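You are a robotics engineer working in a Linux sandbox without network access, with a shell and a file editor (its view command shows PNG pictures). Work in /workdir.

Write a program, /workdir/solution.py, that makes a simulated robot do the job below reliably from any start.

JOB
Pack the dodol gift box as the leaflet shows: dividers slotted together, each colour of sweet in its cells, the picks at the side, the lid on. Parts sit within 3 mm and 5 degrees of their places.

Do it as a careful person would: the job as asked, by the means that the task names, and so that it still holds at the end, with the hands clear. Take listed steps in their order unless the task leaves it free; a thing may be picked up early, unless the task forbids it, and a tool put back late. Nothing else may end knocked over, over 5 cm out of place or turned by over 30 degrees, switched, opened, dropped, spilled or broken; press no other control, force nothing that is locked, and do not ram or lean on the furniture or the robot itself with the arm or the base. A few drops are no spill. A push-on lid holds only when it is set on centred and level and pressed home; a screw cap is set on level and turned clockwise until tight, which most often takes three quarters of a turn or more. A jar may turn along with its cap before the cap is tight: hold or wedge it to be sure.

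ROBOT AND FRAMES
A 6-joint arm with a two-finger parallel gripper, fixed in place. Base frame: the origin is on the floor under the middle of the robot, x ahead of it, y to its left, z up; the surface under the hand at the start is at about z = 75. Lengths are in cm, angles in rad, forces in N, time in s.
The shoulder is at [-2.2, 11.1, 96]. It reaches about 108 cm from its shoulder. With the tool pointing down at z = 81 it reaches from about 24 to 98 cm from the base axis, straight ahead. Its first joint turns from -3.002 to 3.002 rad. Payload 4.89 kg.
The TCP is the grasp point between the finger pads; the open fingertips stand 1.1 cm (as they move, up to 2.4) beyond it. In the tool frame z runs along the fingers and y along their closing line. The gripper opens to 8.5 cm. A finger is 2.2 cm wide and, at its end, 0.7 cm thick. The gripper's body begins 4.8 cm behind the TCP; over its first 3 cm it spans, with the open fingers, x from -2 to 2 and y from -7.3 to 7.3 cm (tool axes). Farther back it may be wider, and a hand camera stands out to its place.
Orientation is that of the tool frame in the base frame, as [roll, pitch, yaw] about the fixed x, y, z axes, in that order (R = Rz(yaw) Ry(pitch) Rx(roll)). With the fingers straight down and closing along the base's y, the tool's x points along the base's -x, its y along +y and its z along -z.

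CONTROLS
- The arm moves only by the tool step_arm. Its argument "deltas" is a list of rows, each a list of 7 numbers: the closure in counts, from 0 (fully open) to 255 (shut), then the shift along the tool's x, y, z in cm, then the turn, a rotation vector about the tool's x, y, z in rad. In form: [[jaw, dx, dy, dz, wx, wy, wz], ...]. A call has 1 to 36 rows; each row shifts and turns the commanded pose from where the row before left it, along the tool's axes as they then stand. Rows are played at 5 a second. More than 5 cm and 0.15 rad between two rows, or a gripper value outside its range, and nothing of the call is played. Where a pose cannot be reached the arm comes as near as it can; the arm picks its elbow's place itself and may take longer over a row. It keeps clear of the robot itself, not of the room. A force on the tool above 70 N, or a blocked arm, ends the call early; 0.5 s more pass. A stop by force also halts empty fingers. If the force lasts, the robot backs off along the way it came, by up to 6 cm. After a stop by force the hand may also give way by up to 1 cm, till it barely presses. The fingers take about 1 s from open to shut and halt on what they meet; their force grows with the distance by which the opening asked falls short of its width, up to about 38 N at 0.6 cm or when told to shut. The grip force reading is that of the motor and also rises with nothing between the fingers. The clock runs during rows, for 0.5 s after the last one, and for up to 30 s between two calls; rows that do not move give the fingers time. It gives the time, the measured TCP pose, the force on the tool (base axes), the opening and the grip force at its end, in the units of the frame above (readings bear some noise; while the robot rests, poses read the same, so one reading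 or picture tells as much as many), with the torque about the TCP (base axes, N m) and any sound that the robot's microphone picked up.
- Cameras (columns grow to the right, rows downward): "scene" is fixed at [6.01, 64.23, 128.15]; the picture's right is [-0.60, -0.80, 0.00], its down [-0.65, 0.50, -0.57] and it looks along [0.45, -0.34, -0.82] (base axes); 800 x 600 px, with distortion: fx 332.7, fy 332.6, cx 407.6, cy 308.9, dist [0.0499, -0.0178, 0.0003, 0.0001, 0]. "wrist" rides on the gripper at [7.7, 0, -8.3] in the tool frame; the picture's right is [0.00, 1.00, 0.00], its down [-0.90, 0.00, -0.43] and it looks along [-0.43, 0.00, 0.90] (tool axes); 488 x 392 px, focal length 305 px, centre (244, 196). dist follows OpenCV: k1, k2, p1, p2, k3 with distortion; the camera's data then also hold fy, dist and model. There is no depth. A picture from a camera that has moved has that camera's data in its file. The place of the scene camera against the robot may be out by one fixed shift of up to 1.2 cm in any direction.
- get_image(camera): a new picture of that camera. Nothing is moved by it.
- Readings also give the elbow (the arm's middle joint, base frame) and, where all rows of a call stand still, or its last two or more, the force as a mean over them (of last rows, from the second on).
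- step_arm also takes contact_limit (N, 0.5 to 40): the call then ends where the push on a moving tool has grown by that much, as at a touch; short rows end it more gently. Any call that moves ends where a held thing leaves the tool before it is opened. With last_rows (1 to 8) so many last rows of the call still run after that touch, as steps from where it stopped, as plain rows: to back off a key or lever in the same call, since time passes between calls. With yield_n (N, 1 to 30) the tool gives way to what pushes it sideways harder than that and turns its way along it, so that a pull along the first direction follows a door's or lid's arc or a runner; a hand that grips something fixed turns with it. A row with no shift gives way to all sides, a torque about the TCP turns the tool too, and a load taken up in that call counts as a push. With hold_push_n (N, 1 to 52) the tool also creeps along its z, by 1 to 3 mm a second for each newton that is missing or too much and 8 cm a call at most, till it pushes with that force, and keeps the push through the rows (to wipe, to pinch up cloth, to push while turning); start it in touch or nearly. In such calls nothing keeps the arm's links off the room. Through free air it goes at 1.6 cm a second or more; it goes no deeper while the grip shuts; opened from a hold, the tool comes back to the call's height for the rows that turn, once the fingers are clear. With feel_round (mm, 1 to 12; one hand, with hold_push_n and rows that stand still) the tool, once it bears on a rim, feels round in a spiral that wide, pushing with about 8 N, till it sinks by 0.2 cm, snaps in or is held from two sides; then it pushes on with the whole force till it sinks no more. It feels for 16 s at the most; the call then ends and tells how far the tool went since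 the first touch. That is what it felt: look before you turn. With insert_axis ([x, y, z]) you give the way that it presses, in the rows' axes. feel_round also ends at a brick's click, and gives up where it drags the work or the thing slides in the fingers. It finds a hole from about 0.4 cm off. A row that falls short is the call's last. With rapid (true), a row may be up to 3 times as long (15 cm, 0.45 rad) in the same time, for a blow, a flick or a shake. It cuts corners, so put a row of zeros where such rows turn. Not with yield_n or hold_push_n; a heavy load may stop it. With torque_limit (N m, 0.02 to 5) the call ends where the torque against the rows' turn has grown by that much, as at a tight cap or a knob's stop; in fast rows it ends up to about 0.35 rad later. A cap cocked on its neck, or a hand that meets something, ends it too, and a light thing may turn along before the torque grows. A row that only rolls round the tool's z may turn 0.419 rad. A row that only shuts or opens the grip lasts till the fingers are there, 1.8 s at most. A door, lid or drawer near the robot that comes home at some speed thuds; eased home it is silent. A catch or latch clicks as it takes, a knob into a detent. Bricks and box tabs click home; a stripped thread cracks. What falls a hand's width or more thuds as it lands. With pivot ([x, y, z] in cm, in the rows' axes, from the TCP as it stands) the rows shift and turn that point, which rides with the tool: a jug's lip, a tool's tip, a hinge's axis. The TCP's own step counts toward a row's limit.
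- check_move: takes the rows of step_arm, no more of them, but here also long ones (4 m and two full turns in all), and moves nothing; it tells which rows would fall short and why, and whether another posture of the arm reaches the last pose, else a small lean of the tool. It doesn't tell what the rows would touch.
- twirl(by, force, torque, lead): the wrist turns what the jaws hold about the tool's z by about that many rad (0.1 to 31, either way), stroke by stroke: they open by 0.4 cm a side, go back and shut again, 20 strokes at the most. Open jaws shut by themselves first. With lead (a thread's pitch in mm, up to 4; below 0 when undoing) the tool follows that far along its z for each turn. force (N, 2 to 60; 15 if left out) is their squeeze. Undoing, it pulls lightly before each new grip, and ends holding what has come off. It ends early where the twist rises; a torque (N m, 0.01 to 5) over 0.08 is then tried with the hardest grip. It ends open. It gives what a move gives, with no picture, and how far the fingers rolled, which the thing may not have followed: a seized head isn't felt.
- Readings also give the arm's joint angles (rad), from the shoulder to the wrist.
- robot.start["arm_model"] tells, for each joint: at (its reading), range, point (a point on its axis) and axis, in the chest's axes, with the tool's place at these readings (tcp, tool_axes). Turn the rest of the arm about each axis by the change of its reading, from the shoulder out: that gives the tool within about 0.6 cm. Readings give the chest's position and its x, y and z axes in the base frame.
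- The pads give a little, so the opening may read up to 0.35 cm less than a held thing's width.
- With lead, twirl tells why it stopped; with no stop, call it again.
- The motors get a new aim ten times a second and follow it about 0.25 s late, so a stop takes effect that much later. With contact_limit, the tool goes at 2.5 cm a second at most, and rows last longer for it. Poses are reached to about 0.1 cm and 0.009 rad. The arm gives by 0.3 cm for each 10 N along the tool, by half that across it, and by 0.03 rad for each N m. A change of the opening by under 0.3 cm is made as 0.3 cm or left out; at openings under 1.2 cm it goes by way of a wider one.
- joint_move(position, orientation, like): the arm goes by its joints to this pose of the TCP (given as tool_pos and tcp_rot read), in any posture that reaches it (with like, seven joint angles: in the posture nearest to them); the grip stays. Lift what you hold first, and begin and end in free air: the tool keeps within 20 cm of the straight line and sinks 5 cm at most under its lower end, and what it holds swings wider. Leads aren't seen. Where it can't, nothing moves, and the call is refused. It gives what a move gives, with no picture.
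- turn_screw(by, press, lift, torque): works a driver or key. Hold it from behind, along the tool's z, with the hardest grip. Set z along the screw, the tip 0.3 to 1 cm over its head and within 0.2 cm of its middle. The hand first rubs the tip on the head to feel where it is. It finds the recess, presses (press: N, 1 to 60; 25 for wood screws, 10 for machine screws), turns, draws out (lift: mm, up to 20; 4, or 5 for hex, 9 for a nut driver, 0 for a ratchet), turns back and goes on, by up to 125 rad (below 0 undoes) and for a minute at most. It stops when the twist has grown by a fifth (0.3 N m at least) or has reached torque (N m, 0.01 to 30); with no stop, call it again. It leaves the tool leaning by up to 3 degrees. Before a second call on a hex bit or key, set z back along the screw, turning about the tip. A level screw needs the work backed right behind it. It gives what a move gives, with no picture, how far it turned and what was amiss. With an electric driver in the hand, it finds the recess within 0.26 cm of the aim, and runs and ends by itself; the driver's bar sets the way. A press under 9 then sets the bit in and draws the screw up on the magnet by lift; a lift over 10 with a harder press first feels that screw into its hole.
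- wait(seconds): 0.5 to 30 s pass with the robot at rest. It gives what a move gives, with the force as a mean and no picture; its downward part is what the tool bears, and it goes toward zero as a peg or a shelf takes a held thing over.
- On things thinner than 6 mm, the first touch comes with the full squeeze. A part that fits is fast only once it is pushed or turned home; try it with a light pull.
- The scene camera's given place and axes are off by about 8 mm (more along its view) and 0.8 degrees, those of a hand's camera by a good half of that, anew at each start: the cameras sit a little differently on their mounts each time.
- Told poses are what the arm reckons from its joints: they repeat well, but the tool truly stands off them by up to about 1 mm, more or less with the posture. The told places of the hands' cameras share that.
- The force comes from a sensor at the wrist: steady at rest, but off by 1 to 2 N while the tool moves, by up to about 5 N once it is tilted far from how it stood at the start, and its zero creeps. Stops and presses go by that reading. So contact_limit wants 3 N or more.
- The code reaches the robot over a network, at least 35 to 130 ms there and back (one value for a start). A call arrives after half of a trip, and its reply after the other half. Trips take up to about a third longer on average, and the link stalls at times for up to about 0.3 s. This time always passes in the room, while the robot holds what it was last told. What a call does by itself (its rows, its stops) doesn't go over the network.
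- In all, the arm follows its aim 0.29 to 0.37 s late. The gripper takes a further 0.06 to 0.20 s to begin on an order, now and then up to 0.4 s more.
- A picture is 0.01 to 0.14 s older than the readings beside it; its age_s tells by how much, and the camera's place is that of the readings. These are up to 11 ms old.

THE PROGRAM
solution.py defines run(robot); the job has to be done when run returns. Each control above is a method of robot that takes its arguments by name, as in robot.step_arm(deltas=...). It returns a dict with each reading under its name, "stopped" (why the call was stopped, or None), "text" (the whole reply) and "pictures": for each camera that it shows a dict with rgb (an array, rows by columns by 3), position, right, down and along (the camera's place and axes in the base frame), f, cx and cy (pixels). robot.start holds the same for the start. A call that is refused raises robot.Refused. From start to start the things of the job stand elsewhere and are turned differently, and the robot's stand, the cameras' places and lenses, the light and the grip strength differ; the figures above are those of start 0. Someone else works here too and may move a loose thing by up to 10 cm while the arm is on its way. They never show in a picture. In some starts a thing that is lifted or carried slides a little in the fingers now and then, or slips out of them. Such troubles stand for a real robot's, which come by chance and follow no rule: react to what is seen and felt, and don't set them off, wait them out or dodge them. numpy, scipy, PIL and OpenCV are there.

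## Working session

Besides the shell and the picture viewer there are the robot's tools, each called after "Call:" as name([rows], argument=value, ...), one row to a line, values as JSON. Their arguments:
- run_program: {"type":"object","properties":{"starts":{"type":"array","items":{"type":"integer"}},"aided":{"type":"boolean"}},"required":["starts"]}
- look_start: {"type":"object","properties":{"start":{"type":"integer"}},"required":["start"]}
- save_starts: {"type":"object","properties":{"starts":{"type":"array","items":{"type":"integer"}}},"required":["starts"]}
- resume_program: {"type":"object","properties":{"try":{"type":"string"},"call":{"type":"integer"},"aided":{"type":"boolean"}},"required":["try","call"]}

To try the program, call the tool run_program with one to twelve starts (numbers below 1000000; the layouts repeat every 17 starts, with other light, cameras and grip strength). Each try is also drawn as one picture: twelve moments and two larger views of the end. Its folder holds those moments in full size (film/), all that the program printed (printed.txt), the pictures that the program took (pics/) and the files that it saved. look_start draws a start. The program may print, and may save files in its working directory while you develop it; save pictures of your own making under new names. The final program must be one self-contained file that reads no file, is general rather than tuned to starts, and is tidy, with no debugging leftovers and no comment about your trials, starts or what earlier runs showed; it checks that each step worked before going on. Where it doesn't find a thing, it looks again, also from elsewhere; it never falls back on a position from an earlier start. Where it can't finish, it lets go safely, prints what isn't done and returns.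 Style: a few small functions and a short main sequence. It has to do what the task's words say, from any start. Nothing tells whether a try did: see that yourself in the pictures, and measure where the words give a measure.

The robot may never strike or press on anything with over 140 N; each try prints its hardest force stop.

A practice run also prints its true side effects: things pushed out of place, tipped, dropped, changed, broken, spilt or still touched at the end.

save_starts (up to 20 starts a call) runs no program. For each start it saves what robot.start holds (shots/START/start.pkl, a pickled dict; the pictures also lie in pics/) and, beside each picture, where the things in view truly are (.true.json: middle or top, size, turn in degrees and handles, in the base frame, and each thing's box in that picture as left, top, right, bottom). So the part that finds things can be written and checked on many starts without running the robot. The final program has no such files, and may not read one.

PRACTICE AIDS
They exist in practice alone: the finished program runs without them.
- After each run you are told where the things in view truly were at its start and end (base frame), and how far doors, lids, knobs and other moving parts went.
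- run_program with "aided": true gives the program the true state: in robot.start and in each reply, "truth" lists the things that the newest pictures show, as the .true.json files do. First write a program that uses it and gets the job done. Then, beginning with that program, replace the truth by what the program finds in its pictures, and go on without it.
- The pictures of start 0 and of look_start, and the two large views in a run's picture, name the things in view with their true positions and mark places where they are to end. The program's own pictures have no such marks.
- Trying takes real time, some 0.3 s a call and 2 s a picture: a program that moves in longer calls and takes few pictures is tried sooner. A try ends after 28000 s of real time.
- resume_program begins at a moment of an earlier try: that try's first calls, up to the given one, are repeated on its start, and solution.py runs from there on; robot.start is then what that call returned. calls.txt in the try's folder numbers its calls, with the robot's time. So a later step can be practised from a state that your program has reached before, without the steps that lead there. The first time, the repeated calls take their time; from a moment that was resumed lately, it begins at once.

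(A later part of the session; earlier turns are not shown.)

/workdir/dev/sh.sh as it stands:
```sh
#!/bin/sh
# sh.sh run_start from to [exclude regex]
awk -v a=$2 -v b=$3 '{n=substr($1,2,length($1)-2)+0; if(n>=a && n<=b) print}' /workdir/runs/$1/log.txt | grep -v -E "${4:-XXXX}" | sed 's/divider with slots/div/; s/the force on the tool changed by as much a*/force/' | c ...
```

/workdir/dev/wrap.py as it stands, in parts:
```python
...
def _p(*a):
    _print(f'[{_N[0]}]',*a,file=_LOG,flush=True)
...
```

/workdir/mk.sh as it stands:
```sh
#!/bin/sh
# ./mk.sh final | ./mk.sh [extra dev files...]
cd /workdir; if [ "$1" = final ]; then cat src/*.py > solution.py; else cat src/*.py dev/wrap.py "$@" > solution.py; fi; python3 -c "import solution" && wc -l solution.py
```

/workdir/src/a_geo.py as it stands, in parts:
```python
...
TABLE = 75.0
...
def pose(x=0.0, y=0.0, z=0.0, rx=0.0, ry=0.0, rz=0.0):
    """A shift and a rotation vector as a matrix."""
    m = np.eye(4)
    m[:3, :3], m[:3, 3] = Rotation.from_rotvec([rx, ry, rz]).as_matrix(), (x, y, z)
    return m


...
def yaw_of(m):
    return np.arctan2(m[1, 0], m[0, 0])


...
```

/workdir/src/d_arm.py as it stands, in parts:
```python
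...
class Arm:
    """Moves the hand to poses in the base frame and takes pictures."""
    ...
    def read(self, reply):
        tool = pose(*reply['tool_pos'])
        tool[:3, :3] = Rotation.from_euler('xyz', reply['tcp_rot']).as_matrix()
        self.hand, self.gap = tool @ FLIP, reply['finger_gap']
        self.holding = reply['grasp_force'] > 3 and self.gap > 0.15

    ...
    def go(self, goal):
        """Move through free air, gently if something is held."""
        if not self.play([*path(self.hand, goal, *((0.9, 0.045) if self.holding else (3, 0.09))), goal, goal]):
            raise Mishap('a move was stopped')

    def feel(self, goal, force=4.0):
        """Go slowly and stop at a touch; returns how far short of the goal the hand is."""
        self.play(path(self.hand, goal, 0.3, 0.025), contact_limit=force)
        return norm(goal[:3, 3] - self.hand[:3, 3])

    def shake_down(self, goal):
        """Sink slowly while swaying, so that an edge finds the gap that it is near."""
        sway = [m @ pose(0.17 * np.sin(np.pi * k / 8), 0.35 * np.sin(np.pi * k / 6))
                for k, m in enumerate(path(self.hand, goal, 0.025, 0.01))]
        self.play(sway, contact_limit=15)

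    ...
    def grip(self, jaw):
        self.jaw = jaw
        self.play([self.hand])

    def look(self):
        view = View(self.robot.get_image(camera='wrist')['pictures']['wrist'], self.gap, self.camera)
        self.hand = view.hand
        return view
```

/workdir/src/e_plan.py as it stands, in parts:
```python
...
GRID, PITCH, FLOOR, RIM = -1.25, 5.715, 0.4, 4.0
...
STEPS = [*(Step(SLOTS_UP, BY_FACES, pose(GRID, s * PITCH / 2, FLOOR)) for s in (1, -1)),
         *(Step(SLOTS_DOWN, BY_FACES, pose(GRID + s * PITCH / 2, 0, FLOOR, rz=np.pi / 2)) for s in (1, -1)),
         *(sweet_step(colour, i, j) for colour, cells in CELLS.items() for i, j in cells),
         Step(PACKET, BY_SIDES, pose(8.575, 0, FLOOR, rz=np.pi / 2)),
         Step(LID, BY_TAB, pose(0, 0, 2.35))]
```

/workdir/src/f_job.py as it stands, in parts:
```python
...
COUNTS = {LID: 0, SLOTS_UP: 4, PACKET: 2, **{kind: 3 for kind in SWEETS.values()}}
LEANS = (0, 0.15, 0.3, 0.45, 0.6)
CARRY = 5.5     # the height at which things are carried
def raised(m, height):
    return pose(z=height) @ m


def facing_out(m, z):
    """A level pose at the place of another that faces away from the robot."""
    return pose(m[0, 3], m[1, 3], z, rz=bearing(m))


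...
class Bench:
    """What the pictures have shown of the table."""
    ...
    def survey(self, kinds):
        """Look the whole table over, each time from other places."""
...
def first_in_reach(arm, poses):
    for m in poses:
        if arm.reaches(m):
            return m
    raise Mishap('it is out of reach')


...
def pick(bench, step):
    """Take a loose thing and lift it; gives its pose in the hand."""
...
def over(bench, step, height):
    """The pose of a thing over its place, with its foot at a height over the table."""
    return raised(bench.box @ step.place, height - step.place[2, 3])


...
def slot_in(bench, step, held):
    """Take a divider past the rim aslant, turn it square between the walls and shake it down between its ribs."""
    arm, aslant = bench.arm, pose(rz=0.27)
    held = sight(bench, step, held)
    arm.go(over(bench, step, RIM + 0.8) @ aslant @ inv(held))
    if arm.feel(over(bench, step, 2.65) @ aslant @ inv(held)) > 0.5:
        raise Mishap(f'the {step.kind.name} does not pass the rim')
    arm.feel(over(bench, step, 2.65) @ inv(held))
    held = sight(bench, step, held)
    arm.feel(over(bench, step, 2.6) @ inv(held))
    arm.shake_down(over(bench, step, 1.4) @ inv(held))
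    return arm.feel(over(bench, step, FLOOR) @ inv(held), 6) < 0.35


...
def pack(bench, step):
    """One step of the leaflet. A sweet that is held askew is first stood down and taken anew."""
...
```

Call:
run_program(starts=[1,2,3,5,6,7])

```text
start 1: the program ran to its end; ended at 292 s after 126 calls; force stops 0; side effects: none; picture: runs/014_start1/film.png
truly, at the start (base frame, cm): red gift box middle [60.8, 13.2, 77.0], turned -173.0 degrees; slotted card divider middle [47.5, 44.2, 76.8], turned -91.0 degrees; slotted card divider middle [51.5, 44.1, 76.8], turned -91.0 degrees; slotted card divider middle [55.5, 44.0, 76.8], turned -91.0 degrees; slotted card divider middle [59.5, 43.9, 76.8], turned -91.0 degrees; brown soursop sweet middle [74.3, 54.4, 77.3], turned 58.0 degrees; brown soursop sweet middle [67.0, 58.6, 76.9], turned -64.0 degrees; brown soursop sweet middle [53.1, -5.5, 77.3], turned -112.0 degrees; green pandan sweet middle [71.5, 41.7, 77.3], turned -29.0 degrees; green pandan sweet middle [64.3, 48.2, 77.3], turned 123.0 degrees; green pandan sweet middle [43.7, -17.1, 77.3], turned -172.0 degrees; purple yam sweet middle [73.5, 33.3, 77.3], turned -130.0 degrees; purple yam sweet middle [64.7, 35.3, 77.3], turned 144.0 degrees; purple yam sweet middle [46.8, -28.8, 77.1], turned -113.0 degrees; bamboo pick packet middle [42.9, -4.9, 76.2], turned 97.0 degrees; window lid middle [64.4, -17.7, 77.9], turned -101.0 degrees
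truly, at the end (base frame, cm): red gift box middle [60.5, 13.2, 77.0], turned -172.0 degrees; slotted card divider middle [62.1, 10.6, 76.4], turned -172.0 degrees; slotted card divider middle [61.3, 16.3, 76.4], turned -172.0 degrees; slotted card divider middle [58.9, 13.1, 76.4], turned -82.0 degrees; slotted card divider middle [64.5, 13.8, 76.4], turned -82.0 degrees; brown soursop sweet middle [74.3, 54.5, 77.3], turned 58.0 degrees; brown soursop sweet middle [67.0, 58.6, 76.9], turned -65.0 degrees; brown soursop sweet middle [53.1, -5.5, 77.3], turned -112.0 degrees; green pandan sweet middle [71.4, 41.7, 77.3], turned -29.0 degrees; green pandan sweet middle [64.2, 48.2, 77.3], turned 123.0 degrees; green pandan sweet middle [43.7, -17.1, 77.3], turned -172.0 degrees; purple yam sweet middle [73.4, 33.3, 77.3], turned -130.0 degrees; purple yam sweet middle [64.7, 35.3, 77.3], turned 144.0 degrees; purple yam sweet middle [46.8, -28.8, 77.1], turned -113.0 degrees; bamboo pick packet middle [42.9, -4.9, 76.2], turned 97.0 degrees; window lid middle [64.4, -17.7, 77.9], turned -101.0 degrees

start 2: the program ran to its end; ended at 310 s after 134 calls; force stops 0; side effects: none; picture: runs/014_start2/film.png
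truly, at the start (base frame, cm): red gift box middle [68.0, 15.9, 77.0], turned 4.0 degrees; slotted card divider middle [61.5, 43.7, 76.8], turned -90.0 degrees; slotted card divider middle [65.5, 43.7, 76.8], turned -90.0 degrees; slotted card divider middle [69.5, 43.7, 76.8], turned -90.0 degrees; slotted card divider middle [73.5, 43.7, 76.8], turned -90.0 degrees; brown soursop sweet middle [86.0, 52.2, 77.3], turned -90.0 degrees; brown soursop sweet middle [79.0, 52.2, 77.3], turned 51.0 degrees; brown soursop sweet middle [66.0, -7.7, 77.3], turned -168.0 degrees; green pandan sweet middle [87.8, 41.5, 77.3], turned -2.0 degrees; green pandan sweet middle [79.0, 43.7, 77.3], turned 98.0 degrees; green pandan sweet middle [54.0, -12.2, 76.5], turned -41.0 degrees; purple yam sweet middle [86.0, 35.2, 77.3], turned 4.0 degrees; purple yam sweet middle [77.0, 29.0, 76.9], turned 113.0 degrees; purple yam sweet middle [67.0, -25.8, 77.3], turned 93.0 degrees; bamboo pick packet middle [45.4, -10.4, 75.8], turned 67.0 degrees; window lid middle [80.0, -16.2, 77.9], turned -90.0 degrees
truly, at the end (base frame, cm): red gift box middle [67.4, 15.8, 77.0], turned 4.0 degrees; slotted card divider middle [65.9, 18.5, 76.4], turned -176.0 degrees; slotted card divider middle [66.3, 12.9, 76.4], turned -176.0 degrees; slotted card divider middle [69.0, 15.9, 76.4], turned -86.0 degrees; slotted card divider middle [63.3, 15.5, 76.4], turned -86.0 degrees; brown soursop sweet middle [85.9, 52.2, 77.3], turned -90.0 degrees; brown soursop sweet middle [78.9, 52.2, 77.3], turned 51.0 degrees; brown soursop sweet middle [66.0, -7.7, 77.3], turned -168.0 degrees; green pandan sweet middle [87.7, 41.5, 77.3], turned -2.0 degrees; green pandan sweet middle [78.9, 43.7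, 77.3], turned 98.0 degrees; green pandan sweet middle [54.0, -12.2, 76.5], turned -41.0 degrees; purple yam sweet middle [85.9, 35.2, 77.3], turned 4.0 degrees; purple yam sweet middle [76.9, 29.0, 76.9], turned 113.0 degrees; purple yam sweet middle [67.0, -25.8, 77.3], turned 93.0 degrees; bamboo pick packet middle [45.4, -10.4, 75.8], turned 67.0 degrees; window lid middle [80.0, -16.2, 77.9], turned -90.0 degrees

start 3: the program ran to its end; ended at 316 s after 137 calls; force stops 0; side effects: none; picture: runs/014_start3/film.png
truly, at the start (base frame, cm): red gift box middle [75.8, 5.9, 77.0], turned 180.0 degrees; slotted card divider middle [56.5, 38.7, 76.8], turned -90.0 degrees; slotted card divider middle [60.5, 38.7, 76.8], turned -90.0 degrees; slotted card divider middle [64.5, 38.7, 76.8], turned -90.0 degrees; slotted card divider middle [68.5, 38.7, 76.8], turned -90.0 degrees; brown soursop sweet middle [82.5, 51.4, 77.3], turned -91.0 degrees; brown soursop sweet middle [74.0, 47.2, 77.3], turned 51.0 degrees; brown soursop sweet middle [60.8, -12.3, 77.3], turned -169.0 degrees; green pandan sweet middle [84.7, 40.5, 77.3], turned -132.0 degrees; green pandan sweet middle [77.6, 39.3, 77.3], turned -169.0 degrees; green pandan sweet middle [54.1, -18.0, 77.3], turned -107.0 degrees; purple yam sweet middle [82.9, 19.9, 76.5], turned 57.0 degrees; purple yam sweet middle [78.6, 30.2, 77.3], turned 93.0 degrees; purple yam sweet middle [54.7, -31.3, 77.3], turned -67.0 degrees; bamboo pick packet middle [51.0, -7.7, 76.2], turned -67.0 degrees; window lid middle [74.6, -21.1, 77.9], turned -91.0 degrees
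truly, at the end (base frame, cm): red gift box middle [75.7, 6.5, 77.0], turned 179.0 degrees; slotted card divider middle [76.9, 3.6, 76.4], turned 179.0 degrees; slotted card divider middle [77.0, 9.3, 76.4], turned 179.0 degrees; slotted card divider middle [74.1, 6.5, 76.4], turned -91.0 degrees; slotted card divider middle [79.8, 6.5, 76.4], turned -91.0 degrees; brown soursop sweet middle [82.3, 51.4, 77.3], turned -92.0 degrees; brown soursop sweet middle [73.8, 47.2, 77.3], turned 51.0 degrees; brown soursop sweet middle [60.8, -12.3, 77.3], turned -169.0 degrees; green pandan sweet middle [84.5, 40.5, 77.3], turned -133.0 degrees; green pandan sweet middle [77.4, 39.3, 77.3], turned -170.0 degrees; green pandan sweet middle [54.1, -18.0, 77.3], turned -107.0 degrees; purple yam sweet middle [82.9, 19.9, 76.5], turned 57.0 degrees; purple yam sweet middle [78.4, 30.2, 77.3], turned 93.0 degrees; purple yam sweet middle [54.7, -31.3, 77.3], turned -67.0 degrees; bamboo pick packet middle [51.0, -7.7, 76.2], turned -67.0 degrees; window lid middle [74.6, -21.1, 77.9], turned -91.0 degrees

start 5: the program ran to its end; ended at 314 s after 137 calls; force stops 0; side effects: none; picture: runs/014_start5/film.png
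truly, at the start (base frame, cm): red gift box middle [53.3, 20.2, 77.0], turned 117.0 degrees; slotted card divider middle [47.0, 52.4, 76.8], turned -91.0 degrees; slotted card divider middle [51.0, 52.4, 76.8], turned -91.0 degrees; slotted card divider middle [55.0, 52.3, 76.8], turned -91.0 degrees; slotted card divider middle [59.0, 52.3, 76.8], turned -91.0 degrees; brown soursop sweet middle [71.6, 60.6, 77.3], turned -91.0 degrees; brown soursop sweet middle [64.6, 60.7, 77.3], turned 50.0 degrees; brown soursop sweet middle [52.7, -0.7, 77.3], turned -163.0 degrees; green pandan sweet middle [72.4, 54.3, 77.3], turned -144.0 degrees; green pandan sweet middle [64.8, 50.8, 77.3], turned 86.0 degrees; green pandan sweet middle [51.3, -11.6, 77.3], turned -122.0 degrees; purple yam sweet middle [70.0, 23.0, 76.5], turned -25.0 degrees; purple yam sweet middle [64.2, 37.8, 77.0], turned 106.0 degrees; purple yam sweet middle [38.0, -16.6, 76.5], turned -121.0 degrees; bamboo pick packet middle [40.9, -3.8, 76.3], turned 126.0 degrees; window lid middle [65.3, -11.9, 77.9], turned -91.0 degrees
truly, at the end (base frame, cm): red gift box middle [52.8, 20.5, 77.0], turned 118.0 degrees; slotted card divider middle [50.8, 18.1, 76.4], turned 118.0 degrees; slotted card divider middle [55.9, 20.8, 76.4], turned 118.0 degrees; slotted card divider middle [52.0, 21.9, 76.4], turned -152.0 degrees; slotted card divider middle [54.6, 16.9, 76.4], turned -152.0 degrees; brown soursop sweet middle [71.4, 60.6, 77.3], turned -91.0 degrees; brown soursop sweet middle [64.4, 60.7, 77.3], turned 50.0 degrees; brown soursop sweet middle [52.7, -0.7, 77.3], turned -163.0 degrees; green pandan sweet middle [72.1, 54.3, 77.3], turned -144.0 degrees; green pandan sweet middle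 [64.6, 50.8, 77.3], turned 86.0 degrees; green pandan sweet middle [51.3, -11.6, 77.3], turned -122.0 degrees; purple yam sweet middle [70.0, 23.0, 76.5], turned -25.0 degrees; purple yam sweet middle [64.0, 37.8, 77.0], turned 107.0 degrees; purple yam sweet middle [38.0, -16.6, 76.5], turned -121.0 degrees; bamboo pick packet middle [40.9, -3.8, 76.3], turned 126.0 degrees; window lid middle [65.3, -11.9, 77.9], turned -91.0 degrees

start 6: the program ran to its end; ended at 348 s after 171 calls; force stops 0; side effects: none; picture: runs/014_start6/film.png
truly, at the start (base frame, cm): red gift box middle [74.3, 27.0, 77.0], turned -103.0 degrees; slotted card divider middle [56.5, 58.7, 76.8], turned -90.0 degrees; slotted card divider middle [60.5, 58.7, 76.8], turned -90.0 degrees; slotted card divider middle [64.5, 58.7, 76.8], turned -90.0 degrees; slotted card divider middle [68.5, 58.7, 76.8], turned -90.0 degrees; brown soursop sweet middle [79.6, 69.8, 77.3], turned 76.0 degrees; brown soursop sweet middle [72.1, 69.9, 77.3], turned 83.0 degrees; brown soursop sweet middle [59.0, 11.4, 77.3], turned -156.0 degrees; green pandan sweet middle [80.8, 61.1, 77.3], turned 78.0 degrees; green pandan sweet middle [71.8, 63.1, 77.3], turned 90.0 degrees; green pandan sweet middle [54.9, 3.6, 77.3], turned 73.0 degrees; purple yam sweet middle [77.1, 43.1, 76.5], turned 149.0 degrees; purple yam sweet middle [74.0, 50.2, 77.3], turned 145.0 degrees; purple yam sweet middle [59.9, -15.5, 77.0], turned 103.0 degrees; bamboo pick packet middle [40.7, 5.0, 75.8], turned -174.0 degrees; window lid middle [75.0, -1.2, 77.9], turned -90.0 degrees
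truly, at the end (base frame, cm): red gift box middle [74.4, 26.6, 77.0], turned -104.0 degrees; slotted card divider middle [77.5, 27.1, 76.4], turned -104.0 degrees; slotted card divider middle [72.0, 28.5, 76.4], turned -104.0 degrees; slotted card divider middle [63.8, 58.6, 76.6], turned -90.0 degrees; slotted card divider middle [74.1, 25.1, 76.4], turned 166.0 degrees; brown soursop sweet middle [79.8, 69.8, 77.3], turned 76.0 degrees; brown soursop sweet middle [72.3, 69.9, 77.3], turned 82.0 degrees; brown soursop sweet middle [59.0, 11.4, 77.3], turned -156.0 degrees; green pandan sweet middle [81.0, 61.1, 77.3], turned 78.0 degrees; green pandan sweet middle [72.0, 63.1, 77.3], turned 90.0 degrees; green pandan sweet middle [54.9, 3.6, 77.3], turned 73.0 degrees; purple yam sweet middle [77.1, 43.1, 76.5], turned 149.0 degrees; purple yam sweet middle [74.2, 50.2, 77.3], turned 145.0 degrees; purple yam sweet middle [59.9, -15.5, 77.0], turned 103.0 degrees; bamboo pick packet middle [40.7, 5.0, 75.8], turned -174.0 degrees; window lid middle [75.0, -1.2, 77.9], turned -90.0 degrees

start 7: the program ran to its end; ended at 277 s after 124 calls; force stops 0; side effects: none; picture: runs/014_start7/film.png
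truly, at the start (base frame, cm): red gift box middle [70.4, 28.9, 77.0], turned -85.0 degrees; slotted card divider middle [56.5, 58.7, 76.8], turned -90.0 degrees; slotted card divider middle [60.5, 58.7, 76.8], turned -90.0 degrees; slotted card divider middle [64.5, 58.7, 76.8], turned -90.0 degrees; slotted card divider middle [68.5, 58.7, 76.8], turned -90.0 degrees; brown soursop sweet middle [83.2, 65.7, 77.3], turned 60.0 degrees; brown soursop sweet middle [76.2, 69.5, 77.3], turned 166.0 degrees; brown soursop sweet middle [59.5, 11.4, 77.3], turned 145.0 degrees; green pandan sweet middle [84.3, 57.7, 77.3], turned -168.0 degrees; green pandan sweet middle [74.0, 58.7, 77.3], turned 98.0 degrees; green pandan sweet middle [59.1, -6.9, 77.3], turned -17.0 degrees; purple yam sweet middle [78.7, 47.2, 77.3], turned -145.0 degrees; purple yam sweet middle [72.4, 44.0, 77.0], turned -74.0 degrees; purple yam sweet middle [61.0, -14.3, 77.3], turned -21.0 degrees; bamboo pick packet middle [47.5, 4.8, 75.8], turned -126.0 degrees; window lid middle [76.3, 0.9, 77.9], turned -94.0 degrees
truly, at the end (base frame, cm): red gift box middle [70.2, 29.1, 77.0], turned -86.0 degrees; slotted card divider middle [73.0, 30.6, 76.4], turned -86.0 degrees; slotted card divider middle [67.2, 30.2, 76.4], turned -86.0 degrees; slotted card divider middle [70.3, 27.5, 76.4], turned -176.0 degrees; slotted card divider middle [69.9, 33.2, 76.4], turned -176.0 degrees; brown soursop sweet middle [83.2, 65.7, 77.3], turned 60.0 degrees; brown soursop sweet middle [76.2, 69.5, 77.3], turned 166.0 degrees; brown soursop sweet middle [59.5, 11.4, 77.3], turned 145.0 degrees; green pandan sweet middle [84.3, 57.7, 77.3], turned -168.0 degrees; green pandan sweet middle [74.0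, 58.7, 77.3], turned 98.0 degrees; green pandan sweet middle [59.1, -6.9, 77.3], turned -17.0 degrees; purple yam sweet middle [78.7, 47.2, 77.3], turned -145.0 degrees; purple yam sweet middle [72.4, 44.0, 77.0], turned -74.0 degrees; purple yam sweet middle [61.0, -14.3, 77.3], turned -21.0 degrees; bamboo pick packet middle [47.5, 4.8, 75.8], turned -126.0 degrees; window lid middle [76.3, 0.9, 77.9], turned -94.0 degrees
```

```bash
cd /workdir; for s in 1 2 3 5 6 7; do echo == $s; dev/sh.sh 014_start$s 22 999 "fit (measure|pick|in_hand|check|survey)|feel short 0\.[01]|grip|pick div|PRINT" | cut -c1-130 | awk '/track_box/{printf "%s %s %s %s %s; ", $1,$6,$8,$9,$14; next} {print}'; done
```

```text
== 1
[36] 0.86 (0.05 -0.04 0.2); [40] 0.83 (-0.02 -0.01 0.1); [43] shake_down z 4.66 F [0.2, 0.5, 0.5] T [-0.11, 0.01, 0.0]
[47] 0.91 (-0.00 -0.09 -0.0); [47] pack DONE div up ===========
[61] 0.90 (-0.01 0.02 -0.1); [65] 0.86 (0.01 0.00 -0.1); [68] shake_down z 4.69 F [0.1, 0.8, 0.0] T [-0.17, 0.01, 0.0]
[72] 0.91 (0.01 -0.01 0.0); [72] pack DONE div up ===========
[87] 0.77 (0.05 0.04 0.2); [91] 0.58 (0.02 0.02 -0.0); [94] shake_down z 4.67 F [0.9, 1.1, -0.1] T [-0.19, 0.1, 0.0]
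[98] 0.81 (0.15 0.02 0.2); [98] pack DONE div down ===========
[113] 0.87 (0.01 0.04 0.1); [117] 0.82 (0.03 0.03 0.0); [118] feel short 0.20 z 5.91 F [0.7, 1.1, 0.4]
[120] shake_down z 4.81 F [0.8, 1.5, 0.3] T [-0.2, 0.04, 0.02]
[121]   STOP stopped in row 4: force t 279.9 [64.61, 12.93, 78.91] F [0.8, 1.4, 0.4] T [-0.21, 0.08, 0.01] gap 0.29
[124] 0.83 (0.10 -0.06 -0.0); [124] pack DONE div down ===========
[126] real 359
== 2
[35] 0.92 (0.03 0.03 0.1); [39] 0.88 (0.03 -0.00 -0.1); [42] shake_down z 4.83 F [0.5, 0.4, 0.1] T [-0.04, 0.07, 0.0]
[46] 0.93 (-0.12 -0.08 0.0); [46] pack DONE div up ===========
[60] 0.87 (-0.06 -0.00 0.0); [64] 0.81 (0.03 0.02 -0.1); [67] shake_down z 4.92 F [0.0, -0.3, 0.4] T [-0.04, -0.01, -0.02]
[71] 0.90 (-0.11 0.02 0.1); [71] pack DONE div up ===========
[85] 0.85 (0.01 -0.06 -0.1); [89] 0.75 (0.00 0.02 -0.0); [92] shake_down z 4.77 F [-0.2, 0.6, 0.3] T [-0.12, -0.05, 0.01]
[96] 0.88 (-0.15 -0.09 0.1); [96] pack DONE div down ===========
[110] 0.88 (0.05 0.09 -0.1); [114] 0.83 (-0.01 0.05 -0.3); [117] shake_down z 4.78 F [0.7, 0.2, 0.5] T [-0.02, 0.01, 0.0]
[118]   STOP stopped in row 4: force t 272.7 [63.53, 14.61, 79.14] F [0.1, 0.4, 1.6] T [-0.1, 0.03, 0.01] gap 0.28
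[118] feel short 0.37 z 4.14 F [0.1, 0.4, 1.6]
[121] 0.90 (-0.21 0.00 0.2); [125] 0.72 (-0.04 0.03 -0.2); [128] shake_down z 4.77 F [0.4, 0.1, 0.7] T [-0.02, -0.02, -0.01]
[129]   STOP stopped in row 4: force t 298.2 [63.31, 14.71, 79.11] F [-0.3, 0.2, 1.3] T [-0.02, -0.05, 0.0] gap 0.28
[129] feel short 0.33 z 4.11 F [-0.3, 0.2, 1.3]
[132] 0.87 (-0.09 -0.04 -0.1); [132] pack DONE div down ===========
[134] real 385
== 3
[36] 0.89 (0.02 -0.02 0.0); [40] 0.74 (-0.01 -0.02 0.3); [43] shake_down z 4.70 F [0.2, 0.5, -0.1] T [-0.07, 0.05, 0.0]
[47] 0.93 (0.11 0.04 -0.2); [47] pack DONE div up ===========
[62] 0.79 (0.02 0.02 -0.2); [66] 0.83 (-0.00 -0.02 0.0); [69] shake_down z 4.73 F [0.3, 0.2, -0.4] T [-0.07, 0.03, 0.01]
[73] 0.93 (-0.02 -0.01 0.0); [73] pack DONE div up ===========
[88] 0.74 (0.02 0.02 0.1); [92] 0.71 (-0.01 -0.05 -0.2); [95] shake_down z 4.63 F [0.9, 0.1, -0.4] T [0.02, 0.08, 0.0]
[96]   STOP stopped in row 4: force t 226.7 [73.9, 5.29, 78.69] F [0.5, 0.3, 0.3] T [-0.04, 0.06, 0.01] gap 0.28
[99] 0.87 (0.15 -0.15 -0.4); [99] pack DONE div down ===========
[114] 0.91 (-0.02 -0.01 -0.1); [118] 0.79 (-0.01 -0.07 0.0); [119] feel short 0.21 z 5.96 F [0.6, 0.0, 0.1]
[121]   STOP stopped in row 10: force t 279.6 [79.55, 5.53, 80.54] F [0.6, 1.1, 4.1] T [-0.12, 0.05, 0.01] gap 0.28
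[121] shake_down z 5.54 F [0.6, 1.1, 4.1] T [-0.12, 0.05, 0.01]
[122]   STOP stopped in row 3: force t 280.7 [79.54, 5.52, 80.54] F [1.2, 0.7, 1.9] T [-0.06, 0.0, 0.0] gap 0.28
[122] feel short 1.76 z 5.54 F [1.2, 0.7, 1.9]
[125] 0.92 (-0.16 -0.26 -0.3); [129] 0.78 (0.01 -0.03 0.0); [132] shake_down z 4.76 F [0.3, 0.4, -0.1] T [-0.03, 0.05, 0.02]
[136] 0.90 (0.03 -0.03 -0.0); [136] pack DONE div down ===========
[137] real 396
== 5
[36] 0.89 (-0.03 -0.01 0.0); [40] 0.70 (0.01 0.00 0.3); [43] shake_down z 4.81 F [0.4, 0.3, 0.1] T [-0.02, 0.06, 0.0]
[47] 0.94 (-0.09 0.18 -0.1); [47] pack DONE div up ===========
[62] 0.89 (0.05 0.06 -0.0); [66] 0.88 (0.03 -0.00 -0.1); [69] shake_down z 4.67 F [0.0, -0.1, 0.3] T [0.02, 0.04, 0.0]
[73] 0.94 (0.02 0.09 0.0); [73] pack DONE div up ===========
[88] 0.81 (-0.04 -0.02 -0.0); [92] 0.66 (0.01 0.07 -0.0); [95]   STOP stopped in row 10: force t 226.6 [51.48, 21.06, 80.4] F [-0.5, -1.4, 2.0] T [0.09, -0.06, 0.0] gap 0.27
[95] shake_down z 5.40 F [-0.5, -1.4, 2.0] T [0.09, -0.06, 0.0]
[96]   STOP stopped in row 3: force t 227.8 [51.48, 21.09, 80.4] F [-0.5, -0.5, 2.3] T [0.09, 0.01, 0.0] gap 0.27
[96] feel short 1.67 z 5.40 F [-0.5, -0.5, 2.3]
[99] 0.75 (0.29 -0.02 -0.1); [103] 0.68 (-0.00 0.01 0.1); [106] shake_down z 4.87 F [0.0, -0.3, 1.2] T [0.04, -0.02, 0.01]
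[110] 0.83 (0.11 -0.03 -0.1); [110] pack DONE div down ===========
[125] 0.91 (0.04 -0.07 -0.0); [129] 0.70 (-0.02 0.01 0.3); [132] shake_down z 4.85 F [-0.4, -0.3, 1.3] T [0.0, -0.03, 0.0]
[136] 0.87 (0.16 -0.04 0.1); [136] pack DONE div down ===========
[137] real 382
== 6
[36] 0.84 (-0.07 -0.01 0.1); [40] 0.70 (0.05 -0.03 0.0); [43] shake_down z 4.59 F [-0.8, -0.7, 0.8] T [0.07, -0.09, 0.01]
[47] 0.88 (0.15 0.19 -0.2); [47] pack DONE div up ===========
[66] 0.67 (0.05 -0.01 0.0); [70] 0.72 (0.00 -0.02 -0.4); [73] shake_down z 4.77 F [-0.3, -0.2, 0.4] T [0.02, -0.05, 0.01]
[77] 0.88 (0.17 0.19 -0.3); [77] pack DONE div up ===========
[92]   STOP stopped in row 8: the held thing left the tool; the commande t 201.4 [65.0, 57.89, 83.77] F [0.0, -0.9, 0.0] T [0.11, 
[92] MISHAP in pick a move was stopped
[107] survey lid 75,-1 0.93; packet  41,5 0.97; packet  73,18 0.94; packet  75,6 0.67; brown s 72,70 0.73; brown s 80,70 0.70; bro
[126] 0.82 (0.03 0.04 0.1); [130] 0.72 (-0.03 -0.04 -0.1); [133] shake_down z 4.61 F [0.2, -0.1, 0.0] T [0.04, 0.02, 0.01]
[137] 0.92 (0.02 -0.07 -0.3); [137] pack DONE div down ===========
[145] MISHAP in pick no div down was found
[160] survey lid 75,-1 0.93; packet  41,5 0.97; packet  73,18 0.94; packet  75,6 0.67; brown s 72,70 0.73; brown s 80,70 0.70; bro
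[168] MISHAP in pick no div down was found
[171] real 379
== 7
[36] 0.87 (-0.01 -0.01 0.1); [40] 0.88 (-0.01 0.00 -0.0); [43] shake_down z 4.76 F [0.0, 0.4, 0.1] T [-0.04, 0.0, -0.01]
[47] 0.89 (-0.01 -0.08 -0.0); [47] pack DONE div up ===========
[61] 0.83 (-0.03 0.02 0.0); [65] 0.77 (-0.11 -0.00 -0.5); [68] shake_down z 4.82 F [0.2, 0.0, -0.2] T [0.01, 0.01, -0.02]
[72] 0.86 (-0.02 -0.02 0.0); [72] pack DONE div up ===========
[87] 0.84 (0.07 -0.01 0.0); [91] 0.80 (-0.02 0.03 -0.1); [94] shake_down z 4.65 F [-0.5, -0.3, 0.1] T [0.05, -0.09, -0.01]
[95] feel short 0.20 z 3.83 F [0.9, 1.8, 4.5]
[98] 0.90 (-0.12 -0.07 -0.1); [98] pack DONE div down ===========
[112] 0.81 (0.04 0.01 -0.0); [116] 0.75 (-0.03 0.03 -0.2); [119] shake_down z 4.78 F [0.2, 0.0, 0.8] T [-0.02, 0.06, -0.01]
[123] 0.89 (0.02 -0.12 -0.0); [123] pack DONE div down ===========
[124] real 323
```

```bash
cd /workdir
python3 - <<'E'
p='/workdir/src/d_arm.py'; s=open(p).read()
s=s.replace("0.17 * np.sin(np.pi * k / 8), 0.35 * np.sin(np.pi * k / 6))","0.15 * np.sin(np.pi * k / 8), 0.33 * min(k / 24, 1) ** 2 * np.sin(np.pi * k / 6))")
open(p,'w').write(s)
p='/workdir/src/f_job.py'; s=open(p).read()
s=s.replace("over(bench, step, 2.65)","over(bench, step, 3)").replace("over(bench, step, 2.6)","over(bench, step, 2.75)").replace("over(bench, step, 1.4)","over(bench, step, 1.25)")
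s=s.replace("arm.feel(over(bench, step, FLOOR) @ inv(held), 6) < 0.35","arm.feel(over(bench, step, FLOOR - 0.2) @ inv(held), 6) < 0.75")
open(p,'w').write(s)
E
cat > dev/x8.py <<'E'
def look_round(arm,p,tag):
    ns=[]
    for yaw in (-1.0,0,1.0):
        m=facing_out(p,TABLE)
        arm.go(first_in_reach(arm,[m@pose(ry=-l)@pose(rz=yaw)@pose(-2,0,13) for l in LEANS])); ns.append(arm.look().n)
    _p('ROUND',tag,ns,p[:2,3].round(1).tolist())
def drop(arm,goal,jaw):
    d=goal[:3,3]-arm.hand[:3,3]; d[2]=0; d/=norm(d)
    arm.go(pose(*(-d*4.5))@goal)
    rows=arm.rows([pose(*(d*0.9*k))@goal for k in range(-4,4)])
    for r in rows[2:]: r[0]=jaw
    arm.jaw=jaw; arm.read(arm.robot.step_arm(deltas=rows)); arm.grip(jaw); arm.go(raised(arm.hand,6)); arm.grip(0)
def _run(robot):
    arm=Arm(robot); b=Bench(arm); rng=np.random.default_rng(int(robot.start['pictures']['wrist']['rgb'].sum())%1000)
    b.survey(COUNTS); mode=MODE(robot)
    def attempt(f):
        try: f()
        except Mishap as m:
            p=arm.hand; arm.grip(100); arm.go(raised(arm.hand,6)); arm.grip(0)
            if 'stopped' in str(m): look_round(arm,p,'slip')
    def lose(step,where,pitch=0,roll=0,jaw=100):
        def f():
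            held=pick(b,step)
            if where=='box': at=b.box@pose(rng.uniform(-8,7),rng.uniform(-7,7),CARRY)@pose(rz=yaw_of(step.place)+rng.normal()*.3)
            elif where=='here': at=arm.hand@held@pose(rng.uniform(-1,1),rng.uniform(-1.5,1.5))
            else: at=raised(where,CARRY)@pose(rz=yaw_of(held))
            hand=at@inv(held)
            if pitch or roll: hand=pose(z=1.5)@hand@pose(rx=roll,ry=pitch)
            drop(arm,hand,jaw); look_round(arm,at,step.kind.name.replace(' ','_'))
        attempt(f)
    spots=[facing_out(pose(x,y),TABLE) for x,y in ((40,28),(38,14),(42,44),(48,31),(36,37))]
    if mode==0:
        for s in STEPS[:4]: attempt(lambda:pack(b,s))
        S=STEPS[4:13]
        for k,i in enumerate((0,3,6)): lose(S[i],spots[k],pitch=1.0)
        for i in (1,4,7): lose(S[i],'box')
        lose(S[2],pose(*b.box[:2,3],TABLE)@pose(-6,30),pitch=1.0)
        lose(STEPS[13],'box'); lose(STEPS[14],'box',jaw=170)
    else:
        lose(STEPS[0],'here',jaw=170); lose(STEPS[0],'box',jaw=170); lose(STEPS[2],spots[0],roll=.3,jaw=170); lose(STEPS[2],'box',roll=.2,jaw=170)
        lose(STEPS[13],pose(*b.box[:2,3],TABLE)@pose(-10,33),roll=.9)
        S=STEPS[4:13]
        for k,i in enumerate((0,1,3,6)): lose(S[i],spots[k+1],pitch=1.1)
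        lose(S[4],'here'); lose(S[7],'here')
MODE=lambda robot:int(robot.start['tool_pos'][2]*100)%2
E
./mk.sh dev/x8.py; grep -E "^== " layouts.txt | awk '{print $2, $5}' | tr -d ']' | awk '{printf "%s:%d ", $1, int($2*100+0.001)%2}'
```

```text
944 solution.py
0:1 1:0 2:0 3:0 4:0 5:1 6:0 7:0 8:1 9:0 10:1 11:1 12:0 13:1 14:1 15:0 16:1 
```

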